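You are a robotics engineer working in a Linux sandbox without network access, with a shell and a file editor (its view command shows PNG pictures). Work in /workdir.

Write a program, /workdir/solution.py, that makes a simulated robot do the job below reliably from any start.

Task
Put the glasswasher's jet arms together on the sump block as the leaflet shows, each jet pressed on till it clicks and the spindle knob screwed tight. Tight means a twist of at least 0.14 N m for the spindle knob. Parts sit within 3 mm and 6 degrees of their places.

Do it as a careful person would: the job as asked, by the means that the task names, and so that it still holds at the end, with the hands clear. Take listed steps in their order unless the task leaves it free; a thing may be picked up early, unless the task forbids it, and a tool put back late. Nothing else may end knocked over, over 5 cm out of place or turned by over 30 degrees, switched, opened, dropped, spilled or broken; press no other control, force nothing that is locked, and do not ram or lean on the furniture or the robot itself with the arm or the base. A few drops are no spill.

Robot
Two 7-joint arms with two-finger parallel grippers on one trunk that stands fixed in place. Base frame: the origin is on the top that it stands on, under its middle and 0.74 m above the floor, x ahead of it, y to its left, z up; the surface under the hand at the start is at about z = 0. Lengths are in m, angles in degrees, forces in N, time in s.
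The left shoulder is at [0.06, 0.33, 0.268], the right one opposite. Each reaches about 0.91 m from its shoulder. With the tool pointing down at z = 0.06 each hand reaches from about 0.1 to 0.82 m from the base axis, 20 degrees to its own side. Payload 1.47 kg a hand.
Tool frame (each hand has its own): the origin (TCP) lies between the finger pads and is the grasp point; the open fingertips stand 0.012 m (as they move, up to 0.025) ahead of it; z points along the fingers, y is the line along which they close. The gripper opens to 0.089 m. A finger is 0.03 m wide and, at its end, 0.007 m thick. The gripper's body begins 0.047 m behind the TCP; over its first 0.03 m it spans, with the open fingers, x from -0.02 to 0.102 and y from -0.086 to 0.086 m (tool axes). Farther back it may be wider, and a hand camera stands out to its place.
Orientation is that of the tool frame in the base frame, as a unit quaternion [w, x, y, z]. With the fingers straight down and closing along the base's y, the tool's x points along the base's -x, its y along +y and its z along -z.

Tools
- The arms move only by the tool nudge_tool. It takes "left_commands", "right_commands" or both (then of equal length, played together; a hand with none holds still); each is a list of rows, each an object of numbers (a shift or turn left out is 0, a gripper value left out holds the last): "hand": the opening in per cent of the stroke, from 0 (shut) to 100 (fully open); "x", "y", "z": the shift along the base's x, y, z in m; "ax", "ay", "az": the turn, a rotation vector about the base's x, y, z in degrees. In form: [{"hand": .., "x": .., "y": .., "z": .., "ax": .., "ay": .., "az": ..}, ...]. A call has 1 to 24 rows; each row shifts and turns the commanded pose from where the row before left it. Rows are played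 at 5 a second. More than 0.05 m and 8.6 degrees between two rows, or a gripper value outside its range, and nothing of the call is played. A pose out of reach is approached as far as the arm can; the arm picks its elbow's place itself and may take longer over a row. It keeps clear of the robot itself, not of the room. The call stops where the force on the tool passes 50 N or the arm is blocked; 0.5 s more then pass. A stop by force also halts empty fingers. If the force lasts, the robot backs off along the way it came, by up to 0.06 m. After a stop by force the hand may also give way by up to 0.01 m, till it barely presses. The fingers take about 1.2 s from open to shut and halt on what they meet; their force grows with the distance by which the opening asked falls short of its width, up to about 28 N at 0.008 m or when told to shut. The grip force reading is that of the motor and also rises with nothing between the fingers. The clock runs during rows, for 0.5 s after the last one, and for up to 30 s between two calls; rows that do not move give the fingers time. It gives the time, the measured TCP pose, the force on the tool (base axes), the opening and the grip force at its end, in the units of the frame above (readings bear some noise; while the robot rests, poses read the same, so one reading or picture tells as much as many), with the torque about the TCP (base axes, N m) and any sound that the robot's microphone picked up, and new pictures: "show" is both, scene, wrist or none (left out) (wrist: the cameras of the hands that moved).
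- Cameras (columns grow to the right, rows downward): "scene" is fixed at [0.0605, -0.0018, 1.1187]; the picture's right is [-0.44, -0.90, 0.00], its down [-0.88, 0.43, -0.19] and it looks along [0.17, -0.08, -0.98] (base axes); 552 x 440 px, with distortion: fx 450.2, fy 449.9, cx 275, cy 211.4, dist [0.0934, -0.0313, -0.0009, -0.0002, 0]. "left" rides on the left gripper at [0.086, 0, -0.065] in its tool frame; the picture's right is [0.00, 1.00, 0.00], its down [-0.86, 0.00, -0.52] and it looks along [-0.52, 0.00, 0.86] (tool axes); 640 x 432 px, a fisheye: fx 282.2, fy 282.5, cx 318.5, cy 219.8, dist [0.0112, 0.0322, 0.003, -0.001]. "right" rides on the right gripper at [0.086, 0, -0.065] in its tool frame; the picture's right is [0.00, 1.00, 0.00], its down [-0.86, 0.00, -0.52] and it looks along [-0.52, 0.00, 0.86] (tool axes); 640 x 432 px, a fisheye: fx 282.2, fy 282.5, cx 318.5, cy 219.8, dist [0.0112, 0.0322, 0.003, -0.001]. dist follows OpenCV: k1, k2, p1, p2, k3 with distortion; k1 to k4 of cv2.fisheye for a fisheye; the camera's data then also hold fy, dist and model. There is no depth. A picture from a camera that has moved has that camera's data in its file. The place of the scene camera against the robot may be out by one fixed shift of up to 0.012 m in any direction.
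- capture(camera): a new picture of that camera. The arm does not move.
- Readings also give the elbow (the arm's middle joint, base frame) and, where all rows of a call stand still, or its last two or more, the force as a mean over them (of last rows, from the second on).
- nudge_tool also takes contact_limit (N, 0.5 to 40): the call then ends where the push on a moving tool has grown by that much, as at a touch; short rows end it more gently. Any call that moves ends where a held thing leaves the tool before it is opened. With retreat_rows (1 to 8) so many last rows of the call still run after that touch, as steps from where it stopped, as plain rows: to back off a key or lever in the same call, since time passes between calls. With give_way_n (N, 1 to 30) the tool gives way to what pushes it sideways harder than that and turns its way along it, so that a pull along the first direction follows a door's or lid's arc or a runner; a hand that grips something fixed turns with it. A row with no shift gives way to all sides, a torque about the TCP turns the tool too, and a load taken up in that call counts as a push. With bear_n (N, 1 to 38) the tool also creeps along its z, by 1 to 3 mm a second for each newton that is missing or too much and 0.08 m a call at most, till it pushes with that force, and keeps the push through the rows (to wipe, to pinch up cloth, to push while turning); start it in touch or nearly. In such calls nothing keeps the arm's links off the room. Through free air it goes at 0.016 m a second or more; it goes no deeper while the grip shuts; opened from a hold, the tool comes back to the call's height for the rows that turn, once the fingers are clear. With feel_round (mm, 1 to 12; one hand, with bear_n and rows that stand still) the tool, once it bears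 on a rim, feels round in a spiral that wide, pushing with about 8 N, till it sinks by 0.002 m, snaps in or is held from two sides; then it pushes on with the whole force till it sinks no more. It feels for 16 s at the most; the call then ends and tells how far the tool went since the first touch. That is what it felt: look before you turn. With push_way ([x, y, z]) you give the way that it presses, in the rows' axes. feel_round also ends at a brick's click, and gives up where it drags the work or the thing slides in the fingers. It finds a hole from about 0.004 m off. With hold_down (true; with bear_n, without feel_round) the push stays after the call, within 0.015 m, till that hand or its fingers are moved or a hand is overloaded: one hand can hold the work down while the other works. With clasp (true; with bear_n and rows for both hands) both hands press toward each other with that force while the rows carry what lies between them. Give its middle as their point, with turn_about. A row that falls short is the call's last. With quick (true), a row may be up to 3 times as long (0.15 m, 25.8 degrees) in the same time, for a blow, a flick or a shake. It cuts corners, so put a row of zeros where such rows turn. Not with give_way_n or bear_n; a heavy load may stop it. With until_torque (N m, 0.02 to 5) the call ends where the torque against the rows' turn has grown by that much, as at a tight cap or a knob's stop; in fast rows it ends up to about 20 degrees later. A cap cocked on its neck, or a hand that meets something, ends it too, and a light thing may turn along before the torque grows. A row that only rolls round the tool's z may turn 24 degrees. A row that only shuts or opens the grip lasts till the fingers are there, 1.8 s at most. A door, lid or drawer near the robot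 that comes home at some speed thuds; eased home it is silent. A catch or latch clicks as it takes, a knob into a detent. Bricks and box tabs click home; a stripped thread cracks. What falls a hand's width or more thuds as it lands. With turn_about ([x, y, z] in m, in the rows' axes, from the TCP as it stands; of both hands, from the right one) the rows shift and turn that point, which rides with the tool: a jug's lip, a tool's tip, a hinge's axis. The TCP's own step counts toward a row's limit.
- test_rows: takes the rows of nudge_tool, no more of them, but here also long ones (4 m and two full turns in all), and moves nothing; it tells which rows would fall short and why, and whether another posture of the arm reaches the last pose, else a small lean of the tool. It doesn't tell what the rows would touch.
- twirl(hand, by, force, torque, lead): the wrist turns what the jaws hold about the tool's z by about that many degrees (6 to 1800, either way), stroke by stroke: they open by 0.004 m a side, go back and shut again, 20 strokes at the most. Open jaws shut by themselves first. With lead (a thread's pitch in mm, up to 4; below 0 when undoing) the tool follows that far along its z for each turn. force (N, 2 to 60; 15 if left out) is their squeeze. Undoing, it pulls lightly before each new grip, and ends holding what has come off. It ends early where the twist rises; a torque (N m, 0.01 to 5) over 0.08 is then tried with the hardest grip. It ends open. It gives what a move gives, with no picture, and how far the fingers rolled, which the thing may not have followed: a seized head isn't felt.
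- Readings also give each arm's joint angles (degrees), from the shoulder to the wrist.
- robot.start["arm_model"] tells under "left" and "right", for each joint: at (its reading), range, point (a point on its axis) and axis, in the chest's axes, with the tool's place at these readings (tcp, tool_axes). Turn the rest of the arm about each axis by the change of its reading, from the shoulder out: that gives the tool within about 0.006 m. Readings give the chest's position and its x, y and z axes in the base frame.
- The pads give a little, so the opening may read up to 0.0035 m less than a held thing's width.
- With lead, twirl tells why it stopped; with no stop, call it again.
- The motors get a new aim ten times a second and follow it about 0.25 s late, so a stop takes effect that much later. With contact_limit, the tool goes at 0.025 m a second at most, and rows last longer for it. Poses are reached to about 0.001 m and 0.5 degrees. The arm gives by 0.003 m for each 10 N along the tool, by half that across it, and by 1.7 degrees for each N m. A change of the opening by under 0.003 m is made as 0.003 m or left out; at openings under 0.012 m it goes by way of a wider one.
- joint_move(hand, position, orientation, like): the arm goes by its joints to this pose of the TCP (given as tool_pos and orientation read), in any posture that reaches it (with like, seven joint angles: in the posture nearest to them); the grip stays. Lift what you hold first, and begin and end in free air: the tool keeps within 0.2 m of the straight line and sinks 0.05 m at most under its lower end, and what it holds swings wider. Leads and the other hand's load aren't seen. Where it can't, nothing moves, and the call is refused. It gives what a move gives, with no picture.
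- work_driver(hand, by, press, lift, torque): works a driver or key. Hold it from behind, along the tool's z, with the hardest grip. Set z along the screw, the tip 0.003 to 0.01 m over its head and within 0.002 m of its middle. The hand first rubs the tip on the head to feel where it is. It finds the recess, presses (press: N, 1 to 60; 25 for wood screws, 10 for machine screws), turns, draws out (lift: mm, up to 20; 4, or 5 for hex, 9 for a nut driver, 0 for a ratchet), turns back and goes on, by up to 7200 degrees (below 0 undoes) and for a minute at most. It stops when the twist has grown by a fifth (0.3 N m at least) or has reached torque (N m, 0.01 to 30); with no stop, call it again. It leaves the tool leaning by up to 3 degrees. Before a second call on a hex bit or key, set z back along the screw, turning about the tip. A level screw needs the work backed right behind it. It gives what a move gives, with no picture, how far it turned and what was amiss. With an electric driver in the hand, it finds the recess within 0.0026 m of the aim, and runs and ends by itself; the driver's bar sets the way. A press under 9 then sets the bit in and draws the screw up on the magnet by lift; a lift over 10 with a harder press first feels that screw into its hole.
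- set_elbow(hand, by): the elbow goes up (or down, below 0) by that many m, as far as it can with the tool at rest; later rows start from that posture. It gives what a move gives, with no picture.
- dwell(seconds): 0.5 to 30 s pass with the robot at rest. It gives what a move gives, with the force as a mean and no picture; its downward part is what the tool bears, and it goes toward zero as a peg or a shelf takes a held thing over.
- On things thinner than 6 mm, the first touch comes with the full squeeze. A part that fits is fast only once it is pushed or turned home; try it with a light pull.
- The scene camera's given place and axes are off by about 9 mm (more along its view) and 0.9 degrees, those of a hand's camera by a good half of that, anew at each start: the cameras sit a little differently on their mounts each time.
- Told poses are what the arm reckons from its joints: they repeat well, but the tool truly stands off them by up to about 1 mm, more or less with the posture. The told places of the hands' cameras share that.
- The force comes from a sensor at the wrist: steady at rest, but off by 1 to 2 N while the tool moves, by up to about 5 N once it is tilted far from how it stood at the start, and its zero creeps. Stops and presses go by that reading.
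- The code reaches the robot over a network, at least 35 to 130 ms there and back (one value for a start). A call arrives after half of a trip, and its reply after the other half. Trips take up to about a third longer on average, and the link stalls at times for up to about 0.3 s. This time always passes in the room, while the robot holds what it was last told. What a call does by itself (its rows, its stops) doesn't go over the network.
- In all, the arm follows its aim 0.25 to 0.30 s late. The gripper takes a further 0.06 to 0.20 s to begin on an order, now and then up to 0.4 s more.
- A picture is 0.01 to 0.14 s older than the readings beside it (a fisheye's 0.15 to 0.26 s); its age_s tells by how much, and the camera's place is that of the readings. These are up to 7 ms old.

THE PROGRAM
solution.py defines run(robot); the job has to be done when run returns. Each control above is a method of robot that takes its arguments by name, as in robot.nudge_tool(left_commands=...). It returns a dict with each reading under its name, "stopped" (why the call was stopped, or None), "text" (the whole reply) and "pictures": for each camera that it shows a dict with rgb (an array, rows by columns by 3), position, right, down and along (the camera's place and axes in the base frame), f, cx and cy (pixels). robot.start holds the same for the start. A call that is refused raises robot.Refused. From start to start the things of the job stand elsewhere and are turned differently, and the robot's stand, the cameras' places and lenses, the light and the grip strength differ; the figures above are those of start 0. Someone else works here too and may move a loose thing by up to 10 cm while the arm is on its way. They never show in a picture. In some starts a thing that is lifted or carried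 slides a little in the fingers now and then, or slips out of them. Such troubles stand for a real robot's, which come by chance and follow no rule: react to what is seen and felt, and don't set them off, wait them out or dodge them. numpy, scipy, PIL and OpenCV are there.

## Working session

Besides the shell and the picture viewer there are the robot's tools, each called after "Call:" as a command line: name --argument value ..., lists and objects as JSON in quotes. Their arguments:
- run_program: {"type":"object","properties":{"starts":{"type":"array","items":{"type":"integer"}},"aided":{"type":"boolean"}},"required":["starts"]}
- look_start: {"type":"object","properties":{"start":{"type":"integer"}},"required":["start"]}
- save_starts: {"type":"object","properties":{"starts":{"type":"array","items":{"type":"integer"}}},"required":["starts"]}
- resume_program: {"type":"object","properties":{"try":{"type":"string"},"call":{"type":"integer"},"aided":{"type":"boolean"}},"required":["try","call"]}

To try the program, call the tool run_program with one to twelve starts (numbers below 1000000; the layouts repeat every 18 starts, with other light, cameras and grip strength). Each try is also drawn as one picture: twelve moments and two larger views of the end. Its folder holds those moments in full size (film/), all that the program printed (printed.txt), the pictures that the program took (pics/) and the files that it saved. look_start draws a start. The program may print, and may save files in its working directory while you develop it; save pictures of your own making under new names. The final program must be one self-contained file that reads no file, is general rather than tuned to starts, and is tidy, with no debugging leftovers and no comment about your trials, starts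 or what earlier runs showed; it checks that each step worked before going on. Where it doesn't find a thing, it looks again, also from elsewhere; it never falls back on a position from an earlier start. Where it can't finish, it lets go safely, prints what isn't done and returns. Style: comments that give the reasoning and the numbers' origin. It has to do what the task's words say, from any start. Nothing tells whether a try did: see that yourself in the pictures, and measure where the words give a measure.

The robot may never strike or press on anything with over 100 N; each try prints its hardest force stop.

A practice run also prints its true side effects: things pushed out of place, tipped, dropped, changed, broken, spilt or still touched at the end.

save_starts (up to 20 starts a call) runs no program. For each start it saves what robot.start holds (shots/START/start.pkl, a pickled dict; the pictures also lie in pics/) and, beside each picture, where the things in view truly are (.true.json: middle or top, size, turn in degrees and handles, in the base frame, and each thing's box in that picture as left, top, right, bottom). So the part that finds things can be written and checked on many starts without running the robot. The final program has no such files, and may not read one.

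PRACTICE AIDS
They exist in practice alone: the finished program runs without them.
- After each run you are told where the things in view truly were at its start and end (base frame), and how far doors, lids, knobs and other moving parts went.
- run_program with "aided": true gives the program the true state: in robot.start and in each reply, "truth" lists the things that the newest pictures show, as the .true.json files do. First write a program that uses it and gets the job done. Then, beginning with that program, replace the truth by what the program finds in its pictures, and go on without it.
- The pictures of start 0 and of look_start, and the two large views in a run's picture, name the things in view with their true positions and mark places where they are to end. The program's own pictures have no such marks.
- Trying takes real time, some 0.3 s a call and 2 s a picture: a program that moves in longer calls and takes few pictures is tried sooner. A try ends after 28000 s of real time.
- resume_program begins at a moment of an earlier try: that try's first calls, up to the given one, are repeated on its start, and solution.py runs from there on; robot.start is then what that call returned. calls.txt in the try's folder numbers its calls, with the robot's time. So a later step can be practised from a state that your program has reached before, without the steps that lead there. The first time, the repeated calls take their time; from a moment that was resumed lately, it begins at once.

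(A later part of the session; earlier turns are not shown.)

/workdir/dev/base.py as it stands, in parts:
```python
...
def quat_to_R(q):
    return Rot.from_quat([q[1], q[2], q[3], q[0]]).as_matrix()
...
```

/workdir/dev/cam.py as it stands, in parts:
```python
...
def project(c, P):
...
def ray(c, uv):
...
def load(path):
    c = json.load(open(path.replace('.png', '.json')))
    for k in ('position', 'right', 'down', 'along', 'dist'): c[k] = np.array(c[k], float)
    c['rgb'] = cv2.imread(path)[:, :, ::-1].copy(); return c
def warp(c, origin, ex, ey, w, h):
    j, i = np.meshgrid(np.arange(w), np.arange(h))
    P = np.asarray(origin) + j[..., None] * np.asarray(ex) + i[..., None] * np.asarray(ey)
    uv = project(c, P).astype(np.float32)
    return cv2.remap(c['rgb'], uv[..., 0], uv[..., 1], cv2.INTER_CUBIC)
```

Call:
run_program --starts '[0,2,5,11]'

```text
start 0: the program ran to its end; ended at 168 s after 115 calls; force stops 0; side effects: none; picture: runs/005_start0/film.png
truly, at the start (base frame, m): filter middle [0.221, -0.498, 0.025], turned -133.0 degrees; overflow pipe middle [0.207, -0.087, 0.026], turned 68.0 degrees; slip ring middle [0.463, 0.136, 0.005], turned -168.0 degrees; slip ring middle [0.152, -0.084, 0.005], turned -115.0 degrees; wash arm middle [0.399, 0.279, 0.014], turned -90.0 degrees; spacer middle [0.434, -0.355, 0.011], turned 149.0 degrees; rinse arm middle [0.302, 0.332, 0.011], turned -96.0 degrees; blue jet middle [0.442, -0.17, 0.009], turned 25.0 degrees; blue jet middle [0.378, 0.032, 0.009], turned 113.0 degrees; blue jet middle [0.294, 0.139, 0.009], turned 133.0 degrees; blue jet middle [0.229, 0.207, 0.009], turned 94.0 degrees; blue jet middle [0.064, -0.085, 0.009], turned -17.0 degrees; blue jet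 middle [0.587, 0.217, 0.009], turned 114.0 degrees; red jet middle [0.419, -0.102, 0.009], turned 79.0 degrees; red jet middle [0.224, -0.387, 0.009], turned -75.0 degrees; spindle knob middle [0.154, -0.204, 0.008], turned 27.0 degrees
truly, at the end (base frame, m): filter middle [0.221, -0.498, 0.025], turned -133.0 degrees; overflow pipe middle [0.207, -0.087, 0.026], turned 68.0 degrees; slip ring middle [0.463, 0.136, 0.005], turned -168.0 degrees; slip ring middle [0.152, -0.084, 0.005], turned -115.0 degrees; wash arm middle [0.399, 0.279, 0.014], turned -90.0 degrees; spacer middle [0.434, -0.355, 0.011], turned 149.0 degrees; rinse arm middle [0.302, 0.332, 0.011], turned -96.0 degrees; blue jet middle [0.442, -0.17, 0.009], turned 25.0 degrees; blue jet middle [0.378, 0.032, 0.009], turned 113.0 degrees; blue jet middle [0.294, 0.139, 0.009], turned 133.0 degrees; blue jet middle [0.229, 0.207, 0.009], turned 94.0 degrees; blue jet middle [0.064, -0.085, 0.009], turned -17.0 degrees; blue jet middle [0.587, 0.217, 0.009], turned 114.0 degrees; red jet middle [0.419, -0.102, 0.009], turned 79.0 degrees; red jet middle [0.224, -0.387, 0.009], turned -75.0 degrees; spindle knob middle [0.154, -0.204, 0.008], turned 27.0 degrees
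.35, 0.4, 0.3] [ -14.  -36.   -0.  137.   -0.   79. -104.] [-11.7, -35.8, -1.5, 136.8, -0.9, 78.9, -102.7] None 70.1
jm right [0.42, -0.14, 0.28] [  28.  -14.   -0.  123.   -0.   71. -152.] [27.6, -13.7, 0.2, 122.7, 0.0, 71.0, -152.0] None 73.0
jm right [0.46, -0.14, 0.22] [  17.  -20.   12.  148.  -23.   26. -133.] [18.7, -19.6, 9.8, 148.0, -23.7, 26.7, -132.4] None 76.6
jm right [0.42, -0.2, 0.25] [ 21. -28.  -3. 144.   5.  50. 155.] [17.1, -28.4, 0.0, 144.4, 7.6, 50.1, 153.0] None 84.1
jm right [0.42, -0.05, 0.25] [ 36.  -5.   8. 120. -16.  64. -89.] [40.8, -4.8, 3.7, 119.9, -16.0, 64.2, -88.9] None 90.7
jm right [0.46, -0.15, 0.33] [ 24.  -8.   0. 109.  -0.  79. 114.] [19.7, -8.0, 4.1, 108.9, 0.7, 79.0, 113.6] None 96.6
jm right [0.46, -0.1, 0.33] [ 30.  -3.  -0. 104.  -0.  79. -60.] [28.0, -3.5, 1.9, 104.1, 0.0, 79.4, -60.0] None 101.9
jm right [0.45, -0.14, 0.34] [ 25. -23.   5. 127.  -9.  59.  33.] [24.8, -22.8, 4.9, 126.9, -9.3, 58.4, 33.2] None 105.6
jm right [0.33, -0.15, 0.24] [  34.  -29.   -0.  142.   -0.   67. -146.] [35.3, -29.1, -1.3, 142.2, -0.8, 66.9, -145.5] None 111.0
jm right [0.33, -0.15, 0.24] [ 34. -29.   0. 142.  -0.  67. 124.] [34.4, -29.3, -0.7, 142.3, -0.2, 66.9, 123.9] None 118.2
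jm right [0.33, -0.15, 0.24] [ 34. -29.   0. 142.  -0.  67. -56.] [34.0, -29.2, -0.2, 142.3, -0.2, 66.9, -56.3] None 123.6
jm right [0.33, -0.15, 0.24] [ 34. -29.   0. 142.  -0.  67.  34.] [31.9, -29.1, 1.5, 142.1, 0.9, 67.1, 33.0] None 127.3
jm right [0.4, -0.12, 0.36] [  32.  -22.    3.  119.   -5.   74. -145.] [32.1, -22.0, 2.3, 119.3, -5.1, 74.4, -144.6] None 132.7
jm right [0.25, 0.0, 0.24] [  60.  -17.   -0.  133.   -0.   65. -120.] [59.0, -17.4, 1.1, 132.7, 0.3, 64.7, -120.0] None 135.3
go right [0.25 0.05 0.1 ] err [ 0.5 -0.8  0.5] [0.   0.   0.23] [59.5, 3.0, 3.8, 136.6, -0.3, 40.5, -116.7] [-0.1, 0.2, 0.2] t 136.7
go right [0.25 0.   0.24] err [ 0.4 -0.   0.1] [ 0.34 -0.11 -0.23] [57.2, -17.7, 2.6, 133.1, 0.9, 64.3, -120.6] [-0.7, -0.4, 0.6] t 145.1
jm right [0.33, -0.52, 0.3] [ -35.  -29.   -0.  132.   -0.   77. -125.] [-36.1, -29.2, 0.7, 132.3, 0.5, 76.9, -125.6] None 147.8
jm left [0.33, 0.12, 0.33] [ 43. -48. -27. 153.  38.  56.  93.] [40.2, -47.4, -25.4, 152.7, 39.9, 57.1, 91.0] None 152.4
jm right [0.33, -0.12, 0.25] [  38.  -26.   -0.  138.   -0.   68. -142.] [38.4, -25.8, -0.3, 138.1, -0.2, 67.7, -141.6] None 154.7
jm right [0.33, -0.12, 0.25] [ 38. -26.   0. 138.  -0.  68. -52.] [36.7, -25.7, 1.1, 137.9, 0.5, 67.9, -52.4] None 162.2

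start 2: the program ran to its end; ended at 144 s after 100 calls; force stops 0; side effects: none; picture: runs/005_start2/film.png
truly, at the start (base frame, m): filter middle [0.215, -0.342, 0.025], turned 130.0 degrees; overflow pipe middle [0.419, -0.435, 0.026], turned 52.0 degrees; slip ring middle [0.161, 0.205, 0.005], turned 75.0 degrees; slip ring middle [0.098, -0.064, 0.005], turned -2.0 degrees; wash arm middle [0.56, 0.297, 0.014], turned 64.0 degrees; spacer middle [0.368, -0.372, 0.011], turned -35.0 degrees; rinse arm middle [0.368, 0.315, 0.011], turned 65.0 degrees; blue jet middle [0.296, -0.017, 0.009], turned -155.0 degrees; blue jet middle [0.187, -0.155, 0.009], turned 30.0 degrees; blue jet middle [0.365, 0.062, 0.009], turned -13.0 degrees; blue jet middle [0.219, -0.016, 0.009], turned -44.0 degrees; blue jet middle [0.327, 0.164, 0.009], turned 95.0 degrees; blue jet middle [0.441, -0.204, 0.009], turned -33.0 degrees; red jet middle [0.221, -0.409, 0.009], turned 154.0 degrees; red jet middle [0.192, -0.108, 0.009], turned -36.0 degrees; spindle knob middle [0.328, -0.424, 0.008], turned -15.0 degrees
truly, at the end (base frame, m): filter middle [0.215, -0.342, 0.025], turned 130.0 degrees; overflow pipe middle [0.419, -0.435, 0.026], turned 52.0 degrees; slip ring middle [0.161, 0.205, 0.005], turned 75.0 degrees; slip ring middle [0.098, -0.064, 0.005], turned -2.0 degrees; wash arm middle [0.56, 0.297, 0.014], turned 64.0 degrees; spacer middle [0.368, -0.372, 0.011], turned -35.0 degrees; rinse arm middle [0.368, 0.315, 0.011], turned 65.0 degrees; blue jet middle [0.296, -0.017, 0.009], turned -155.0 degrees; blue jet middle [0.187, -0.155, 0.009], turned 30.0 degrees; blue jet middle [0.365, 0.062, 0.009], turned -13.0 degrees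; blue jet middle [0.219, -0.016, 0.009], turned -44.0 degrees; blue jet middle [0.327, 0.164, 0.009], turned 95.0 degrees; blue jet middle [0.441, -0.204, 0.009], turned -33.0 degrees; red jet middle [0.221, -0.409, 0.009], turned 154.0 degrees; red jet middle [0.192, -0.108, 0.009], turned -36.0 degrees; spindle knob middle [0.328, -0.424, 0.008], turned -15.0 degrees
 -18.   -0.  133.   -0.   65. -120.] [58.1, -17.5, 1.9, 132.7, 0.5, 64.7, -120.5] None 55.8
go left [0.25 0.05 0.1 ] err [0.  0.8 0.3] [-0.11  0.11  0.  ] [55.9, -12.7, -0.3, 153.9, 0.2, 38.8, -124.5] [-0.1, -0.2, 0.4] t 57.3
go left [0.25 0.   0.24] err [-0.3  0.1  0.3] [-0.23 -0.23  0.11] [57.2, -17.8, 2.7, 133.1, 0.9, 64.4, -120.6] [-0.2, -0.2, 0.0] t 65.3
jm left [0.35, 0.4, 0.3] [ -14.  -36.   -0.  137.   -0.   79. -104.] [-11.7, -35.8, -1.6, 136.9, -0.7, 78.8, -103.0] None 67.5
jm right [0.42, -0.14, 0.28] [  28.  -14.   -0.  123.   -0.   71. -152.] [28.0, -13.7, -0.3, 122.7, 0.0, 71.0, -152.2] None 70.2
jm right [0.46, -0.14, 0.22] [  17.  -20.   12.  148.  -23.   27. -133.] [18.4, -19.6, 10.4, 147.7, -23.8, 27.3, -131.9] None 73.6
jm right [0.42, -0.2, 0.25] [ 21. -28.  -3. 144.   5.  50. 155.] [18.3, -28.0, -1.1, 143.9, 6.7, 50.6, 153.5] None 81.0
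jm right [0.42, -0.05, 0.25] [ 36.  -5.   8. 120. -16.  64. -89.] [41.1, -4.6, 3.5, 119.7, -16.3, 64.4, -88.7] None 87.5
jm right [0.46, -0.15, 0.33] [ 24.  -8.   0. 109.  -0.  79. 114.] [19.9, -8.1, 4.1, 109.0, 0.4, 79.0, 113.7] None 93.2
jm right [0.46, -0.1, 0.33] [ 30.  -4.  -0. 104.  -0.  79. -60.] [28.2, -3.5, 1.6, 104.1, 0.2, 79.4, -60.3] None 98.4
jm right [0.45, -0.14, 0.34] [ 25. -23.   5. 127.  -9.  59.  33.] [24.5, -22.8, 5.0, 126.7, -9.1, 58.8, 33.2] None 102.1
jm right [0.33, -0.15, 0.24] [  34.  -29.   -0.  142.   -0.   67. -146.] [35.2, -29.4, -1.4, 142.4, -0.7, 66.8, -145.5] None 107.6
jm right [0.33, -0.15, 0.24] [ 34. -29.   0. 142.   0.  67. 124.] [34.1, -29.2, -0.5, 142.3, -0.1, 67.0, 123.6] None 114.6
jm right [0.33, -0.15, 0.24] [ 34. -29.  -0. 142.  -0.  67. -56.] [34.1, -29.2, -0.3, 142.3, -0.1, 66.9, -56.0] None 119.9
jm right [0.33, -0.15, 0.24] [ 34. -29.   0. 142.   0.  67.  34.] [31.9, -29.1, 1.6, 142.1, 0.9, 67.1, 33.1] None 123.5
jm right [0.4, -0.12, 0.36] [  31.  -22.    3.  119.   -5.   74. -145.] [33.0, -21.8, 1.6, 119.2, -5.2, 74.7, -144.4] None 128.7
jm right [0.25, 0.0, 0.24] [  60.  -17.   -0.  133.   -0.   65. -120.] [58.8, -17.7, 1.1, 132.9, 0.2, 64.6, -120.0] None 131.8
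go right [0.25 0.05 0.1 ] err [0.4 1.  0.4] [-0.11  0.34  0.23] [59.5, 3.4, 3.8, 136.1, 0.0, 40.8, -116.9] [-0.2, 0.0, 0.1] t 133.2
go right [0.25 0.   0.24] err [-0.5  0.9 -0.8] [ 0.11 -0.11  0.11] [57.2, -17.5, 2.8, 132.9, 0.8, 64.4, -120.6] [-0.3, 0.0, -0.4] t 141.7
jm right [0.33, -0.52, 0.3] [ -35.  -29.   -0.  132.   -0.   77. -125.] [-35.8, -29.5, 0.4, 132.7, 0.3, 76.6, -125.4] None 144.3

start 5: the program ran to its end; ended at 148 s after 100 calls; force stops 0; side effects: none; picture: runs/005_start5/film.png
truly, at the start (base frame, m): filter middle [0.175, -0.205, 0.025], turned -1.0 degrees; overflow pipe middle [0.339, -0.383, 0.026], turned -179.0 degrees; slip ring middle [0.297, 0.041, 0.005], turned -166.0 degrees; slip ring middle [0.108, 0.117, 0.005], turned -111.0 degrees; wash arm middle [0.399, 0.268, 0.014], turned -91.0 degrees; spacer middle [0.426, -0.265, 0.011], turned -7.0 degrees; rinse arm middle [0.307, 0.306, 0.011], turned -73.0 degrees; blue jet middle [0.147, -0.026, 0.009], turned 56.0 degrees; blue jet middle [0.49, 0.27, 0.009], turned -147.0 degrees; blue jet middle [0.234, -0.146, 0.009], turned 88.0 degrees; blue jet middle [0.423, -0.098, 0.009], turned 2.0 degrees; blue jet middle [0.2, -0.087, 0.009], turned -116.0 degrees; blue jet middle [0.359, 0.073, 0.009], turned 170.0 degrees; red jet middle [0.49, -0.454, 0.009], turned -46.0 degrees; red jet middle [0.121, -0.165, 0.009], turned -107.0 degrees; spindle knob middle [0.194, -0.404, 0.008], turned -95.0 degrees
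truly, at the end (base frame, m): filter middle [0.175, -0.205, 0.025], turned -1.0 degrees; overflow pipe middle [0.339, -0.383, 0.026], turned -179.0 degrees; slip ring middle [0.297, 0.041, 0.005], turned -166.0 degrees; slip ring middle [0.108, 0.117, 0.005], turned -111.0 degrees; wash arm middle [0.399, 0.268, 0.014], turned -91.0 degrees; spacer middle [0.426, -0.265, 0.011], turned -7.0 degrees; rinse arm middle [0.307, 0.306, 0.011], turned -73.0 degrees; blue jet middle [0.147, -0.026, 0.009], turned 56.0 degrees; blue jet middle [0.49, 0.27, 0.009], turned -147.0 degrees; blue jet middle [0.234, -0.146, 0.009], turned 88.0 degrees; blue jet middle [0.423, -0.098, 0.009], turned 2.0 degrees; blue jet middle [0.2, -0.087, 0.009], turned -116.0 degrees; blue jet middle [0.359, 0.073, 0.009], turned 170.0 degrees; red jet middle [0.49, -0.454, 0.009], turned -46.0 degrees; red jet middle [0.121, -0.165, 0.009], turned -107.0 degrees; spindle knob middle [0.194, -0.404, 0.008], turned -95.0 degrees
-17.   -0.  133.   -0.   65. -120.] [57.7, -17.5, 2.3, 132.9, 0.7, 64.6, -120.3] None 56.3
go left [0.25 0.05 0.1 ] err [0.7 0.6 1.1] [-0.23  0.11  0.11] [55.6, -12.8, 0.0, 153.8, 0.3, 38.9, -124.6] [-0.2, 0.0, 0.4] t 57.7
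go left [0.25 0.   0.24] err [-0.2 -0.8 -0.3] [-0.11 -0.23  0.  ] [56.9, -17.5, 3.0, 132.9, 0.9, 64.4, -120.6] [0.0, -0.1, 0.1] t 65.9
jm left [0.35, 0.4, 0.3] [ -14.  -36.   -0.  137.   -0.   79. -104.] [-11.8, -35.9, -1.5, 136.9, -0.7, 78.8, -102.8] None 68.3
jm right [0.42, -0.14, 0.28] [  28.  -14.   -0.  123.    0.   71. -152.] [27.6, -13.7, 0.0, 122.7, 0.1, 71.0, -152.3] None 71.2
jm right [0.46, -0.14, 0.22] [  17.  -20.   12.  148.  -23.   27. -133.] [18.4, -19.7, 10.2, 148.1, -23.9, 26.7, -132.2] None 74.8
jm right [0.42, -0.2, 0.25] [ 21. -28.  -3. 144.   5.  50. 155.] [17.9, -28.2, -0.8, 144.1, 7.1, 50.4, 153.3] None 82.3
jm right [0.42, -0.05, 0.25] [ 36.  -5.   8. 120. -16.  64. -89.] [40.9, -4.7, 3.7, 119.8, -16.3, 64.3, -88.3] None 88.9
jm right [0.46, -0.15, 0.33] [ 24.  -8.   0. 109.   0.  79. 114.] [19.5, -8.0, 4.3, 108.9, 0.7, 79.0, 113.8] None 94.8
jm right [0.46, -0.1, 0.33] [ 30.  -4.  -0. 104.   0.  79. -60.] [28.0, -3.4, 1.9, 104.0, 0.2, 79.5, -60.4] None 100.1
jm right [0.45, -0.14, 0.34] [ 25. -23.   5. 127.  -9.  59.  33.] [24.0, -22.6, 5.5, 126.5, -8.9, 58.8, 33.0] None 103.8
jm right [0.33, -0.15, 0.24] [  34.  -29.   -0.  142.   -0.   67. -146.] [35.0, -29.4, -1.2, 142.3, -0.7, 67.0, -145.7] None 109.3
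jm right [0.33, -0.15, 0.24] [ 34. -29.   0. 142.   0.  67. 124.] [34.2, -29.1, -0.3, 142.2, -0.3, 66.9, 123.9] None 116.5
jm right [0.33, -0.15, 0.24] [ 34. -29.  -0. 142.   0.  67. -56.] [34.5, -29.1, -0.8, 142.2, -0.3, 67.1, -56.0] None 121.9
jm right [0.33, -0.15, 0.24] [ 34. -29.   0. 142.   0.  67.  34.] [32.7, -29.2, 1.0, 142.2, 0.4, 67.0, 33.4] None 125.7
jm right [0.4, -0.12, 0.36] [  31.  -22.    3.  119.   -5.   74. -145.] [32.4, -22.0, 2.0, 119.2, -4.9, 74.5, -145.0] None 131.1
jm right [0.25, 0.0, 0.24] [  60.  -18.   -0.  133.    0.   65. -120.] [59.0, -17.4, 0.9, 132.6, 0.5, 64.9, -120.1] None 134.5
go right [0.25 0.05 0.1 ] err [ 0.4 -0.1 -0.6] [-0.23 -0.11  0.34] [59.5, 3.2, 3.9, 136.5, -0.6, 40.3, -116.4] [0.2, -0.4, -0.1] t 136.7
go right [0.25 0.   0.24] err [ 0.2 -0.1 -0.1] [ 0.   -0.11 -0.11] [57.2, -17.5, 2.6, 132.9, 0.8, 64.6, -120.6] [0.1, -0.3, 0.0] t 145.3
jm right [0.33, -0.52, 0.3] [ -35.  -29.   -0.  132.   -0.   77. -125.] [-35.9, -29.0, 0.5, 132.2, 0.3, 76.9, -125.4] None 147.9

start 11: the program ran to its end; ended at 145 s after 100 calls; force stops 0; side effects: none; picture: runs/005_start11/film.png
truly, at the start (base frame, m): filter middle [0.33, -0.358, 0.025], turned -146.0 degrees; overflow pipe middle [0.204, -0.067, 0.026], turned 55.0 degrees; slip ring middle [0.279, 0.08, 0.005], turned 136.0 degrees; slip ring middle [0.46, 0.351, 0.005], turned -114.0 degrees; wash arm middle [0.394, 0.273, 0.014], turned -89.0 degrees; spacer middle [0.154, -0.388, 0.011], turned 96.0 degrees; rinse arm middle [0.335, 0.257, 0.011], turned -90.0 degrees; blue jet middle [0.383, 0.007, 0.009], turned 0.0 degrees; blue jet middle [0.523, 0.147, 0.009], turned -172.0 degrees; blue jet middle [0.237, -0.317, 0.009], turned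 -1.0 degrees; blue jet middle [0.169, 0.302, 0.009], turned -99.0 degrees; blue jet middle [0.167, -0.223, 0.009], turned 48.0 degrees; blue jet middle [0.182, 0.218, 0.009], turned 64.0 degrees; red jet middle [0.275, -0.569, 0.009], turned -152.0 degrees; red jet middle [0.346, -0.429, 0.009], turned 0.0 degrees; spindle knob middle [0.291, -0.479, 0.008], turned 47.0 degrees
truly, at the end (base frame, m): filter middle [0.33, -0.358, 0.025], turned -146.0 degrees; overflow pipe middle [0.204, -0.067, 0.026], turned 55.0 degrees; slip ring middle [0.279, 0.08, 0.005], turned 136.0 degrees; slip ring middle [0.46, 0.351, 0.005], turned -114.0 degrees; wash arm middle [0.394, 0.273, 0.014], turned -89.0 degrees; spacer middle [0.154, -0.388, 0.011], turned 96.0 degrees; rinse arm middle [0.335, 0.257, 0.011], turned -90.0 degrees; blue jet middle [0.383, 0.007, 0.009], turned 0.0 degrees; blue jet middle [0.523, 0.147, 0.009], turned -172.0 degrees; blue jet middle [0.237, -0.317, 0.009], turned -1.0 degrees; blue jet middle [0.169, 0.302, 0.009], turned -99.0 degrees; blue jet middle [0.167, -0.223, 0.009], turned 48.0 degrees; blue jet middle [0.182, 0.218, 0.009], turned 64.0 degrees; red jet middle [0.275, -0.569, 0.009], turned -152.0 degrees; red jet middle [0.346, -0.429, 0.009], turned 0.0 degrees; spindle knob middle [0.291, -0.479, 0.008], turned 47.0 degrees
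4] [  60.  -17.   -0.  133.   -0.   65. -120.] [57.8, -17.5, 2.2, 132.8, 0.5, 64.6, -120.4] None 57.8
go left [0.25 0.05 0.1 ] err [ 0.6  1.5 -0.3] [ 0.    0.34 -0.11] [55.7, -12.6, -0.1, 153.8, 0.3, 38.9, -124.8] [0.0, 0.1, 0.2] t 59.2
go left [0.25 0.   0.24] err [-0.3 -0.7 -0.1] [0. 0. 0.] [57.0, -17.4, 2.9, 132.7, 0.9, 64.6, -120.6] [0.0, 0.0, 0.2] t 67.4
jm left [0.35, 0.4, 0.3] [ -14.  -36.   -0.  137.   -0.   79. -104.] [-11.7, -35.8, -1.6, 136.9, -0.7, 78.9, -102.6] None 69.7
jm right [0.42, -0.14, 0.28] [  28.  -14.   -0.  123.   -0.   71. -152.] [27.2, -13.6, 0.6, 122.5, 0.1, 71.2, -152.3] None 71.9
jm right [0.46, -0.14, 0.22] [  17.  -20.   12.  148.  -23.   27. -133.] [18.4, -19.7, 10.2, 148.0, -23.7, 26.8, -132.3] None 74.6
jm right [0.42, -0.2, 0.25] [ 21. -28.  -3. 144.   5.  50. 155.] [18.4, -28.1, -1.1, 144.1, 6.6, 50.3, 153.7] None 82.1
jm right [0.42, -0.05, 0.25] [ 36.  -5.   8. 120. -16.  64. -89.] [39.9, -4.7, 4.7, 119.9, -16.2, 64.2, -88.6] None 88.7
jm right [0.46, -0.15, 0.33] [ 24.  -8.   0. 109.   0.  79. 114.] [18.7, -7.9, 5.1, 108.7, 0.7, 79.2, 113.7] None 94.5
jm right [0.46, -0.1, 0.33] [ 30.  -3.  -0. 104.  -0.  79. -60.] [27.2, -3.5, 2.7, 104.1, 0.0, 79.5, -60.0] None 99.7
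jm right [0.45, -0.14, 0.34] [ 25. -23.   5. 127.  -9.  59.  33.] [23.8, -22.7, 5.7, 126.7, -8.7, 58.7, 32.7] None 103.4
jm right [0.33, -0.15, 0.24] [  34.  -29.   -0.  142.   -0.   67. -146.] [35.5, -29.1, -1.5, 142.1, -0.8, 67.1, -145.4] None 108.8
jm right [0.33, -0.15, 0.24] [ 34. -29.   0. 142.   0.  67. 124.] [34.3, -29.2, -0.5, 142.3, -0.4, 66.8, 123.8] None 115.9
jm right [0.33, -0.15, 0.24] [ 34. -29.  -0. 142.  -0.  67. -56.] [34.1, -29.2, -0.3, 142.2, -0.2, 67.0, -56.2] None 121.3
jm right [0.33, -0.15, 0.24] [ 34. -29.   0. 142.  -0.  67.  34.] [32.3, -29.1, 1.2, 142.2, 0.6, 66.9, 33.3] None 124.9
jm right [0.4, -0.12, 0.36] [  31.  -22.    3.  119.   -5.   74. -145.] [32.6, -22.0, 1.9, 119.3, -5.1, 74.4, -144.7] None 130.2
jm right [0.25, 0.0, 0.24] [  60.  -17.   -0.  133.   -0.   65. -120.] [59.4, -17.4, 0.8, 132.9, 0.0, 64.6, -119.8] None 132.6
go right [0.25 0.05 0.1 ] err [ 0.1 -0.5  0.4] [-0.11  0.34  0.34] [59.8, 3.1, 3.5, 136.5, 0.1, 40.7, -117.1] [0.2, 0.0, 0.2] t 134.0
go right [0.25 0.   0.24] err [ 0.  -0.1 -0.3] [ 0.11 -0.23 -0.11] [57.5, -17.6, 2.4, 133.0, 0.7, 64.4, -120.5] [0.4, 0.0, -0.1] t 142.2
jm right [0.33, -0.52, 0.3] [ -35.  -29.   -0.  132.   -0.   77. -125.] [-35.8, -29.4, 0.4, 132.5, 0.3, 76.6, -125.3] None 145.0
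```

```bash
cd /workdir; grep -h refused runs/005*/printed.txt; python3 -c "
import cv2,numpy as np,pickle,glob
exec(open('dev/base.py').read()); exec(open('dev/cam.py').read())
ims=[]
for f in sorted(glob.glob('runs/005_start0/snap*grip*')):
    r=pickle.load(open(f,'rb')); c=r['pictures']['left']
    p=np.array(r['right_tool_pos']); s=0.0007
    # plane y = p.y ; x right, z up
    im=warp(c,p+[-0.14,0,0.30],[s,0,0],[0,0,-s],400,500)[:,:,::-1]
    im=(255*(im/255.)**0.7).astype(np.uint8)
    for k in range(-6,7):
        x=int(round((0.14+k*0.02)/s)); cv2.line(im,(x,0),(x,500),(0,0,255) if k==0 else (255,128,0),1) if k%2==0 else None
    for k in range(-1,15):
        y=int(round((0.30-k*0.02)/s)); cv2.line(im,(0,y),(15,y),(0,0,255),1); cv2.putText(im,str(k*2),(16,y+4),0,0.4,(0,0,255))
    ims.append(im)
cv2.imwrite('view/a.png',np.hstack(ims))
"
```

```text
(no output)
```

View /workdir/view/a.png

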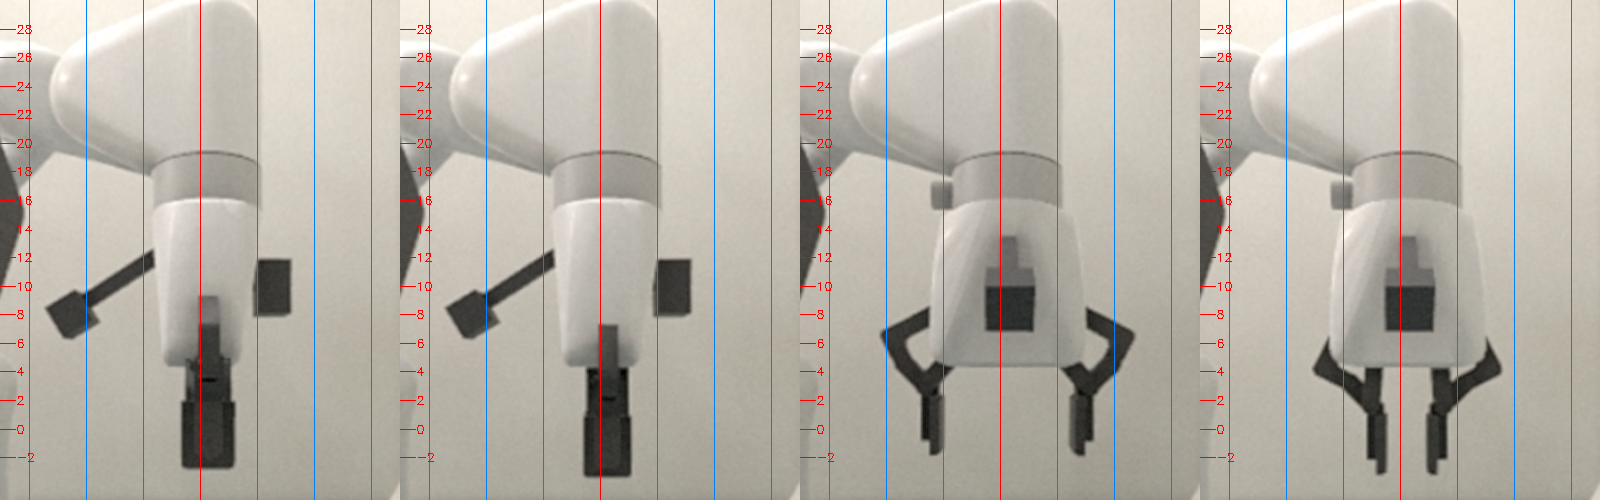

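```bash
cd /workdir; cat > dev/ba.py <<'EOF'
import sys,glob
exec(open('dev/base.py').read()); exec(open('dev/cam.py').read())
from scipy.optimize import least_squares
from scipy.sparse import lil_matrix
def camR(c): return Rot.from_matrix(np.array([c['right'],c['down'],c['along']]).T).as_matrix()
def withpose(c,p,R):
    d=dict(c); d['position']=p; d['right'],d['down'],d['along']=R.T; return d
def moved(c,x):   # x: shift and turn in the told camera's axes
    R=camR(c); return withpose(c,c['position']+R@x[:3],R@Rot.from_rotvec(x[3:6]).as_matrix())
def tri(cams,uvs):
    A=np.zeros((3,3)); b=np.zeros(3)
    for c,u in zip(cams,uvs):
        d=ray(c,u); M=np.eye(3)-np.outer(d,d); A+=M; b+=M@c['position']
    return np.linalg.solve(A,b)
def solve(run,h):
    cs=[pickle.load(open(f,'rb'))['pictures'][h] for f in sorted(glob.glob(f'{run}/snap*_{h}_ba.pkl'))]
    sift=cv2.SIFT_create(contrastThreshold=0.02); F=[]
    for c in cs:
        g=cv2.cvtColor(c['rgb'],cv2.COLOR_RGB2GRAY); k,d=sift.detectAndCompute(g,None); F.append((np.array([p.pt for p in k]),d))
    pairs=[]
    for i in range(len(cs)):
        for j in range(i+1,len(cs)):
            ms=[m for m,n in cv2.BFMatcher().knnMatch(F[i][1],F[j][1],k=2) if m.distance<0.7*n.distance]
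            if len(ms)<10: continue
            a=F[i][0][[m.queryIdx for m in ms]]; b=F[j][0][[m.trainIdx for m in ms]]
            ok=np.linalg.norm(a-b,axis=1)>8
            pairs.append((i,j,a[ok],b[ok]))
    def epi(x):
        C=[moved(c,x) for c in cs]; out=[]
        for i,j,a,b in pairs:
            t=C[j]['position']-C[i]['position']; ra,rb=ray(C[i],a),ray(C[j],b); n=np.cross(t,ra); n/=np.linalg.norm(n,axis=1,keepdims=True)
            out.append(282*(n*rb).sum(1))
        return np.concatenate(out)
    x=least_squares(epi,np.zeros(6),loss='cauchy',f_scale=1.0,x_scale=0.01).x
    C=[moved(c,x) for c in cs]
    P=np.array([tri([C[i],C[j]],[u,v]) for i,j,a,b in pairs[:12] for u,v in zip(a,b)])
    P=P[(P[:,0]>0.45)&(P[:,0]<0.75)&(P[:,2]>0.02)&(P[:,2]<0.27)]
    f=least_squares(lambda w:P[:,0]-w[0]-w[1]*P[:,1]-w[2]*P[:,2],[0.5,0,0.7],loss='cauchy',f_scale=0.001); w=f.x
    P=P[np.abs(f.fun)<0.003]; n=np.array([1,-w[1],-w[2]]); n/=np.linalg.norm(n)
    ex=np.cross(n,[0,0,1]); ex/=np.linalg.norm(ex); ey=np.cross(n,ex); o=np.median(P,axis=0); o[0]=w[0]+w[1]*o[1]+w[2]*o[2]
    s=0.0007; W,H=700,500; o=o-ex*s*W/2-ey*s*H/2
    G=[];M=[]
    for c in C:
        g=cv2.cvtColor(warp(c,o,ex*s,ey*s,W,H),cv2.COLOR_RGB2GRAY).astype(np.float32)
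        g=cv2.GaussianBlur(g,(0,0),1.2); g=np.log(g+10); g-=cv2.GaussianBlur(g,(0,0),8); G.append(g)
    pts=cv2.goodFeaturesToTrack(G[0],300,0.03,14).reshape(-1,2).astype(int)
    obs=[]; X=[]
    for u,v in pts:
        if not(20<u<W-20 and 20<v<H-20): continue
        T=G[0][v-12:v+13,u-12:u+13]; ob=[]
        for i,g in enumerate(G):
            r=cv2.matchTemplate(g[v-19:v+20,u-19:u+20],T,cv2.TM_CCOEFF_NORMED); _,m,_,(a,b)=cv2.minMaxLoc(r)
            if m<0.85 or a in(0,14) or b in (0,14): continue
            da=(r[b,a-1]-r[b,a+1])/(2*(r[b,a-1]-2*m+r[b,a+1])); db=(r[b-1,a]-r[b+1,a])/(2*(r[b-1,a]-2*m+r[b+1,a]))
            ob.append((i,project(C[i],o+ex*s*(u+a-7+da)+ey*s*(v+b-7+db))))
        if len(ob)>=6:
            obs+= [(i,len(X),uv) for i,uv in ob]; X.append(o+ex*s*u+ey*s*v)
    X=np.array(X); I=np.array([o_[0] for o_ in obs]); J=np.array([o_[1] for o_ in obs]); UV=np.array([o_[2] for o_ in obs]); N=len(cs)
    def res(z,intr):
        Pn=z[10+6*N:].reshape(-1,3); out=np.zeros_like(UV)
        for i in range(N):
            c=moved(moved(cs[i],z[:6]),z[10+6*i:16+6*i])
            c['f']*=1+z[6]; c['fy']*=1+z[6]; c['cx']+=z[7]*282; c['cy']+=z[8]*282; c['dist']=c['dist']+[z[9],0,0,0]
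            out[I==i]=project(c,Pn[J[I==i]])-UV[I==i]
        return np.r_[out.ravel()/0.15,(z[10:10+6*N].reshape(-1,6)/[4e-4,4e-4,4e-4,1e-3,1e-3,1e-3]).ravel(),z[6:10]/intr]
    S=lil_matrix((2*len(UV)+6*N+4,10+6*N+X.size),dtype=int)
    for k in range(len(UV)):
        S[2*k:2*k+2,:10]=1; S[2*k:2*k+2,10+6*I[k]:16+6*I[k]]=1; S[2*k:2*k+2,10+6*N+3*J[k]:13+6*N+3*J[k]]=1
    for k in range(6*N): S[2*len(UV)+k,10+k]=1
    for k in range(4): S[2*len(UV)+6*N+k,6+k]=1
    from scipy.optimize._numdiff import approx_derivative, group_columns
    grp=group_columns(S); out={}
    for intr in (1e-6,0.02):
        z=np.r_[x,np.zeros(4+6*N),X.ravel()]
        for it in range(12):
            r=res(z,intr); Jm=approx_derivative(res,z,method='2-point',abs_step=1e-7,sparsity=(S,grp),args=(intr,)).toarray()
            wt=1/(1+(r/2)**2); wt[2*len(UV):]=1
            Hs=Jm.T@(Jm*wt[:,None]); z=z-np.linalg.solve(Hs,Jm.T@(wt*r))
        sd=np.sqrt(np.diag(np.linalg.inv(Hs)))[:10]
        d=z[10:10+6*N].reshape(-1,6)
        print(run[-7:],h,len(X),len(UV),'mad px %.2f'%(np.median(np.abs(r[:2*len(UV)]))*.15),'mm',np.round(z[:3]*1e3,2),'deg',np.round(np.degrees(z[3:6]),2),'intr',np.round(z[6:10]*[100,282,282,1],3),'fk mm',np.round(d[:,:3].std()*1e3,2),'deg',np.round(np.degrees(d[:,3:].std()),3),'sd',np.round(sd[:3]*1e3,2),np.round(np.degrees(sd[3:6]),2))
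        out[intr]=z[:10]
    return out
if __name__=='__main__':
    R={}
    for run in sorted(glob.glob('runs/005_*')):
        for h in ('left','right'): R[run,h]=solve(run,h)
    pickle.dump(R,open('dev/ba.pkl','wb'))
EOF
time python3 dev/ba.py
```

```text
_start0 left 126 1164 mad px 0.04 mm [-3.21  5.6   5.65] deg [ 0.32 -0.07  0.17] intr [ 0. -0. -0. -0.] fk mm 0.2 deg 0.024 sd [0.2  0.43 0.6 ] [0.02 0.05 0.07]
_start0 left 126 1164 mad px 0.04 mm [-3.38  5.75  5.06] deg [ 0.28 -0.19  0.16] intr [ 0.237 -0.7    0.288 -0.   ] fk mm 0.18 deg 0.022 sd [0.21 0.45 0.64] [0.07 0.07 0.07]
_start0 right 112 1050 mad px 0.04 mm [6.69 0.32 1.94] deg [ 0.13  0.21 -0.35] intr [ 0. -0. -0. -0.] fk mm 0.26 deg 0.025 sd [0.2  0.44 0.61] [0.02 0.05 0.07]
_start0 right 112 1050 mad px 0.04 mm [6.51 0.38 1.49] deg [ 0.19  0.09 -0.35] intr [ 0.18  -0.702 -0.397 -0.001] fk mm 0.22 deg 0.02 sd [0.22 0.45 0.65] [0.08 0.07 0.07]
start11 left 140 1344 mad px 0.04 mm [ 0.82  1.58 -4.37] deg [-0.35  0.74  0.28] intr [ 0. -0. -0. -0.] fk mm 0.31 deg 0.022 sd [0.2  0.43 0.61] [0.02 0.05 0.07]
start11 left 140 1344 mad px 0.04 mm [ 0.61  1.67 -4.78] deg [-0.3   0.61  0.27] intr [ 0.179 -0.771 -0.349 -0.001] fk mm 0.28 deg 0.018 sd [0.21 0.45 0.64] [0.07 0.06 0.07]
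start11 right 147 1422 mad px 0.05 mm [-0.08  3.15 -4.28] deg [-0.41  0.58  0.03] intr [ 0. -0. -0. -0.] fk mm 0.22 deg 0.025 sd [0.2  0.43 0.61] [0.02 0.05 0.07]
start11 right 147 1422 mad px 0.05 mm [-0.28  3.36 -4.83] deg [-0.46  0.46  0.02] intr [ 0.24  -0.715  0.306 -0.001] fk mm 0.19 deg 0.024 sd [0.21 0.45 0.65] [0.07 0.06 0.07]
_start2 left 97 881 mad px 0.05 mm [ 0.12  1.27 11.23] deg [-0.66 -0.08  0.02] intr [ 0. -0. -0. -0.] fk mm 0.17 deg 0.022 sd [0.2  0.44 0.61] [0.02 0.05 0.07]
_start2 left 97 881 mad px 0.04 mm [-0.    1.25 10.5 ] deg [-0.62 -0.17  0.02] intr [ 0.273 -0.472 -0.318 -0.   ] fk mm 0.14 deg 0.018 sd [0.21 0.46 0.66] [0.08 0.07 0.07]
_start2 right 107 971 mad px 0.05 mm [-4.   -3.36  2.  ] deg [-0.15 -0.54  0.54] intr [ 0. -0. -0. -0.] fk mm 0.21 deg 0.025 sd [0.21 0.44 0.61] [0.02 0.05 0.07]
_start2 right 107 971 mad px 0.04 mm [-4.2  -3.36  1.22] deg [-0.13 -0.67  0.55] intr [ 0.288 -0.778 -0.204 -0.   ] fk mm 0.18 deg 0.02 sd [0.22 0.46 0.66] [0.08 0.07 0.07]
_start5 left 141 1330 mad px 0.05 mm [  3.65   4.34 -17.11] deg [0.2  0.31 0.39] intr [ 0. -0. -0. -0.] fk mm 0.26 deg 0.027 sd [0.19 0.43 0.6 ] [0.02 0.05 0.06]
_start5 left 141 1330 mad px 0.05 mm [  3.43   4.43 -17.56] deg [0.21 0.17 0.39] intr [ 0.205 -0.861 -0.1   -0.001] fk mm 0.24 deg 0.026 sd [0.21 0.44 0.65] [0.07 0.06 0.06]
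_start5 right 113 1072 mad px 0.05 mm [ 6.29 -6.   -9.18] deg [ 0.04  0.16 -0.26] intr [ 0. -0. -0. -0.] fk mm 0.24 deg 0.025 sd [0.2  0.43 0.59] [0.02 0.05 0.06]
_start5 right 113 1072 mad px 0.04 mm [ 6.01 -5.87 -9.58] deg [ 0.05 -0.04 -0.25] intr [ 2.050e-01 -1.142e+00 -7.000e-02 -1.000e-03] fk mm 0.21 deg 0.022 sd [0.21 0.44 0.64] [0.07 0.06 0.06]
real	0m41.488s
user	1m5.895s
sys	0m1.123s
```

```bash
cd /workdir; cat > dev/t.py <<'EOF'
import sys; sys.path.insert(0,'dev')
from ba import *
R=pickle.load(open('dev/ba.pkl','rb'))
def lead(w): return math.sqrt(0.055**2-(w/2-0.009)**2)-0.0297
rows=[]
for run,h in [('runs/005_start5','left'),('runs/005_start2','left')]:
    ims=[]
    for op in (100,60,25):
        r=pickle.load(open(glob.glob(f'{run}/snap*_{h}_op{op}.pkl')[0],'rb')); c=moved(r['pictures'][h],R[run,h][1e-6][:6])
        p=np.array(r[h+'_tool_pos']); Rt=quat_to_R(r[h+'_orientation']); w=r[h+'_width']; L=lead(w)
        T=lambda q: project(c,p+np.array(q)@Rt.T)
        u0,v0=T([0.0,w/2+0.004,L-0.012]).astype(int)-[45,60]; s=5
        im=c['rgb'][v0:v0+115,u0:u0+100,::-1]; im=(255*(im/255.)**0.5).astype(np.uint8); im=cv2.resize(im,None,fx=s,fy=s,interpolation=cv2.INTER_CUBIC)
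        for x in(-0.015,0.015):
            for y in (w/2,w/2+0.007):
                for z in (L,L-0.01,L-0.02,L-0.03):
                    q=(T([x,y,z])-[u0,v0]+0.5)*s-0.5; cv2.circle(im,tuple(q.round().astype(int).tolist()),2,(0,0,255) if x>0 else (0,255,255),-1)
        ims.append(im)
    rows.append(np.hstack(ims))
cv2.imwrite('view/a.png',np.vstack(rows))
EOF
python3 dev/t.py
```

```text
(no output)
```

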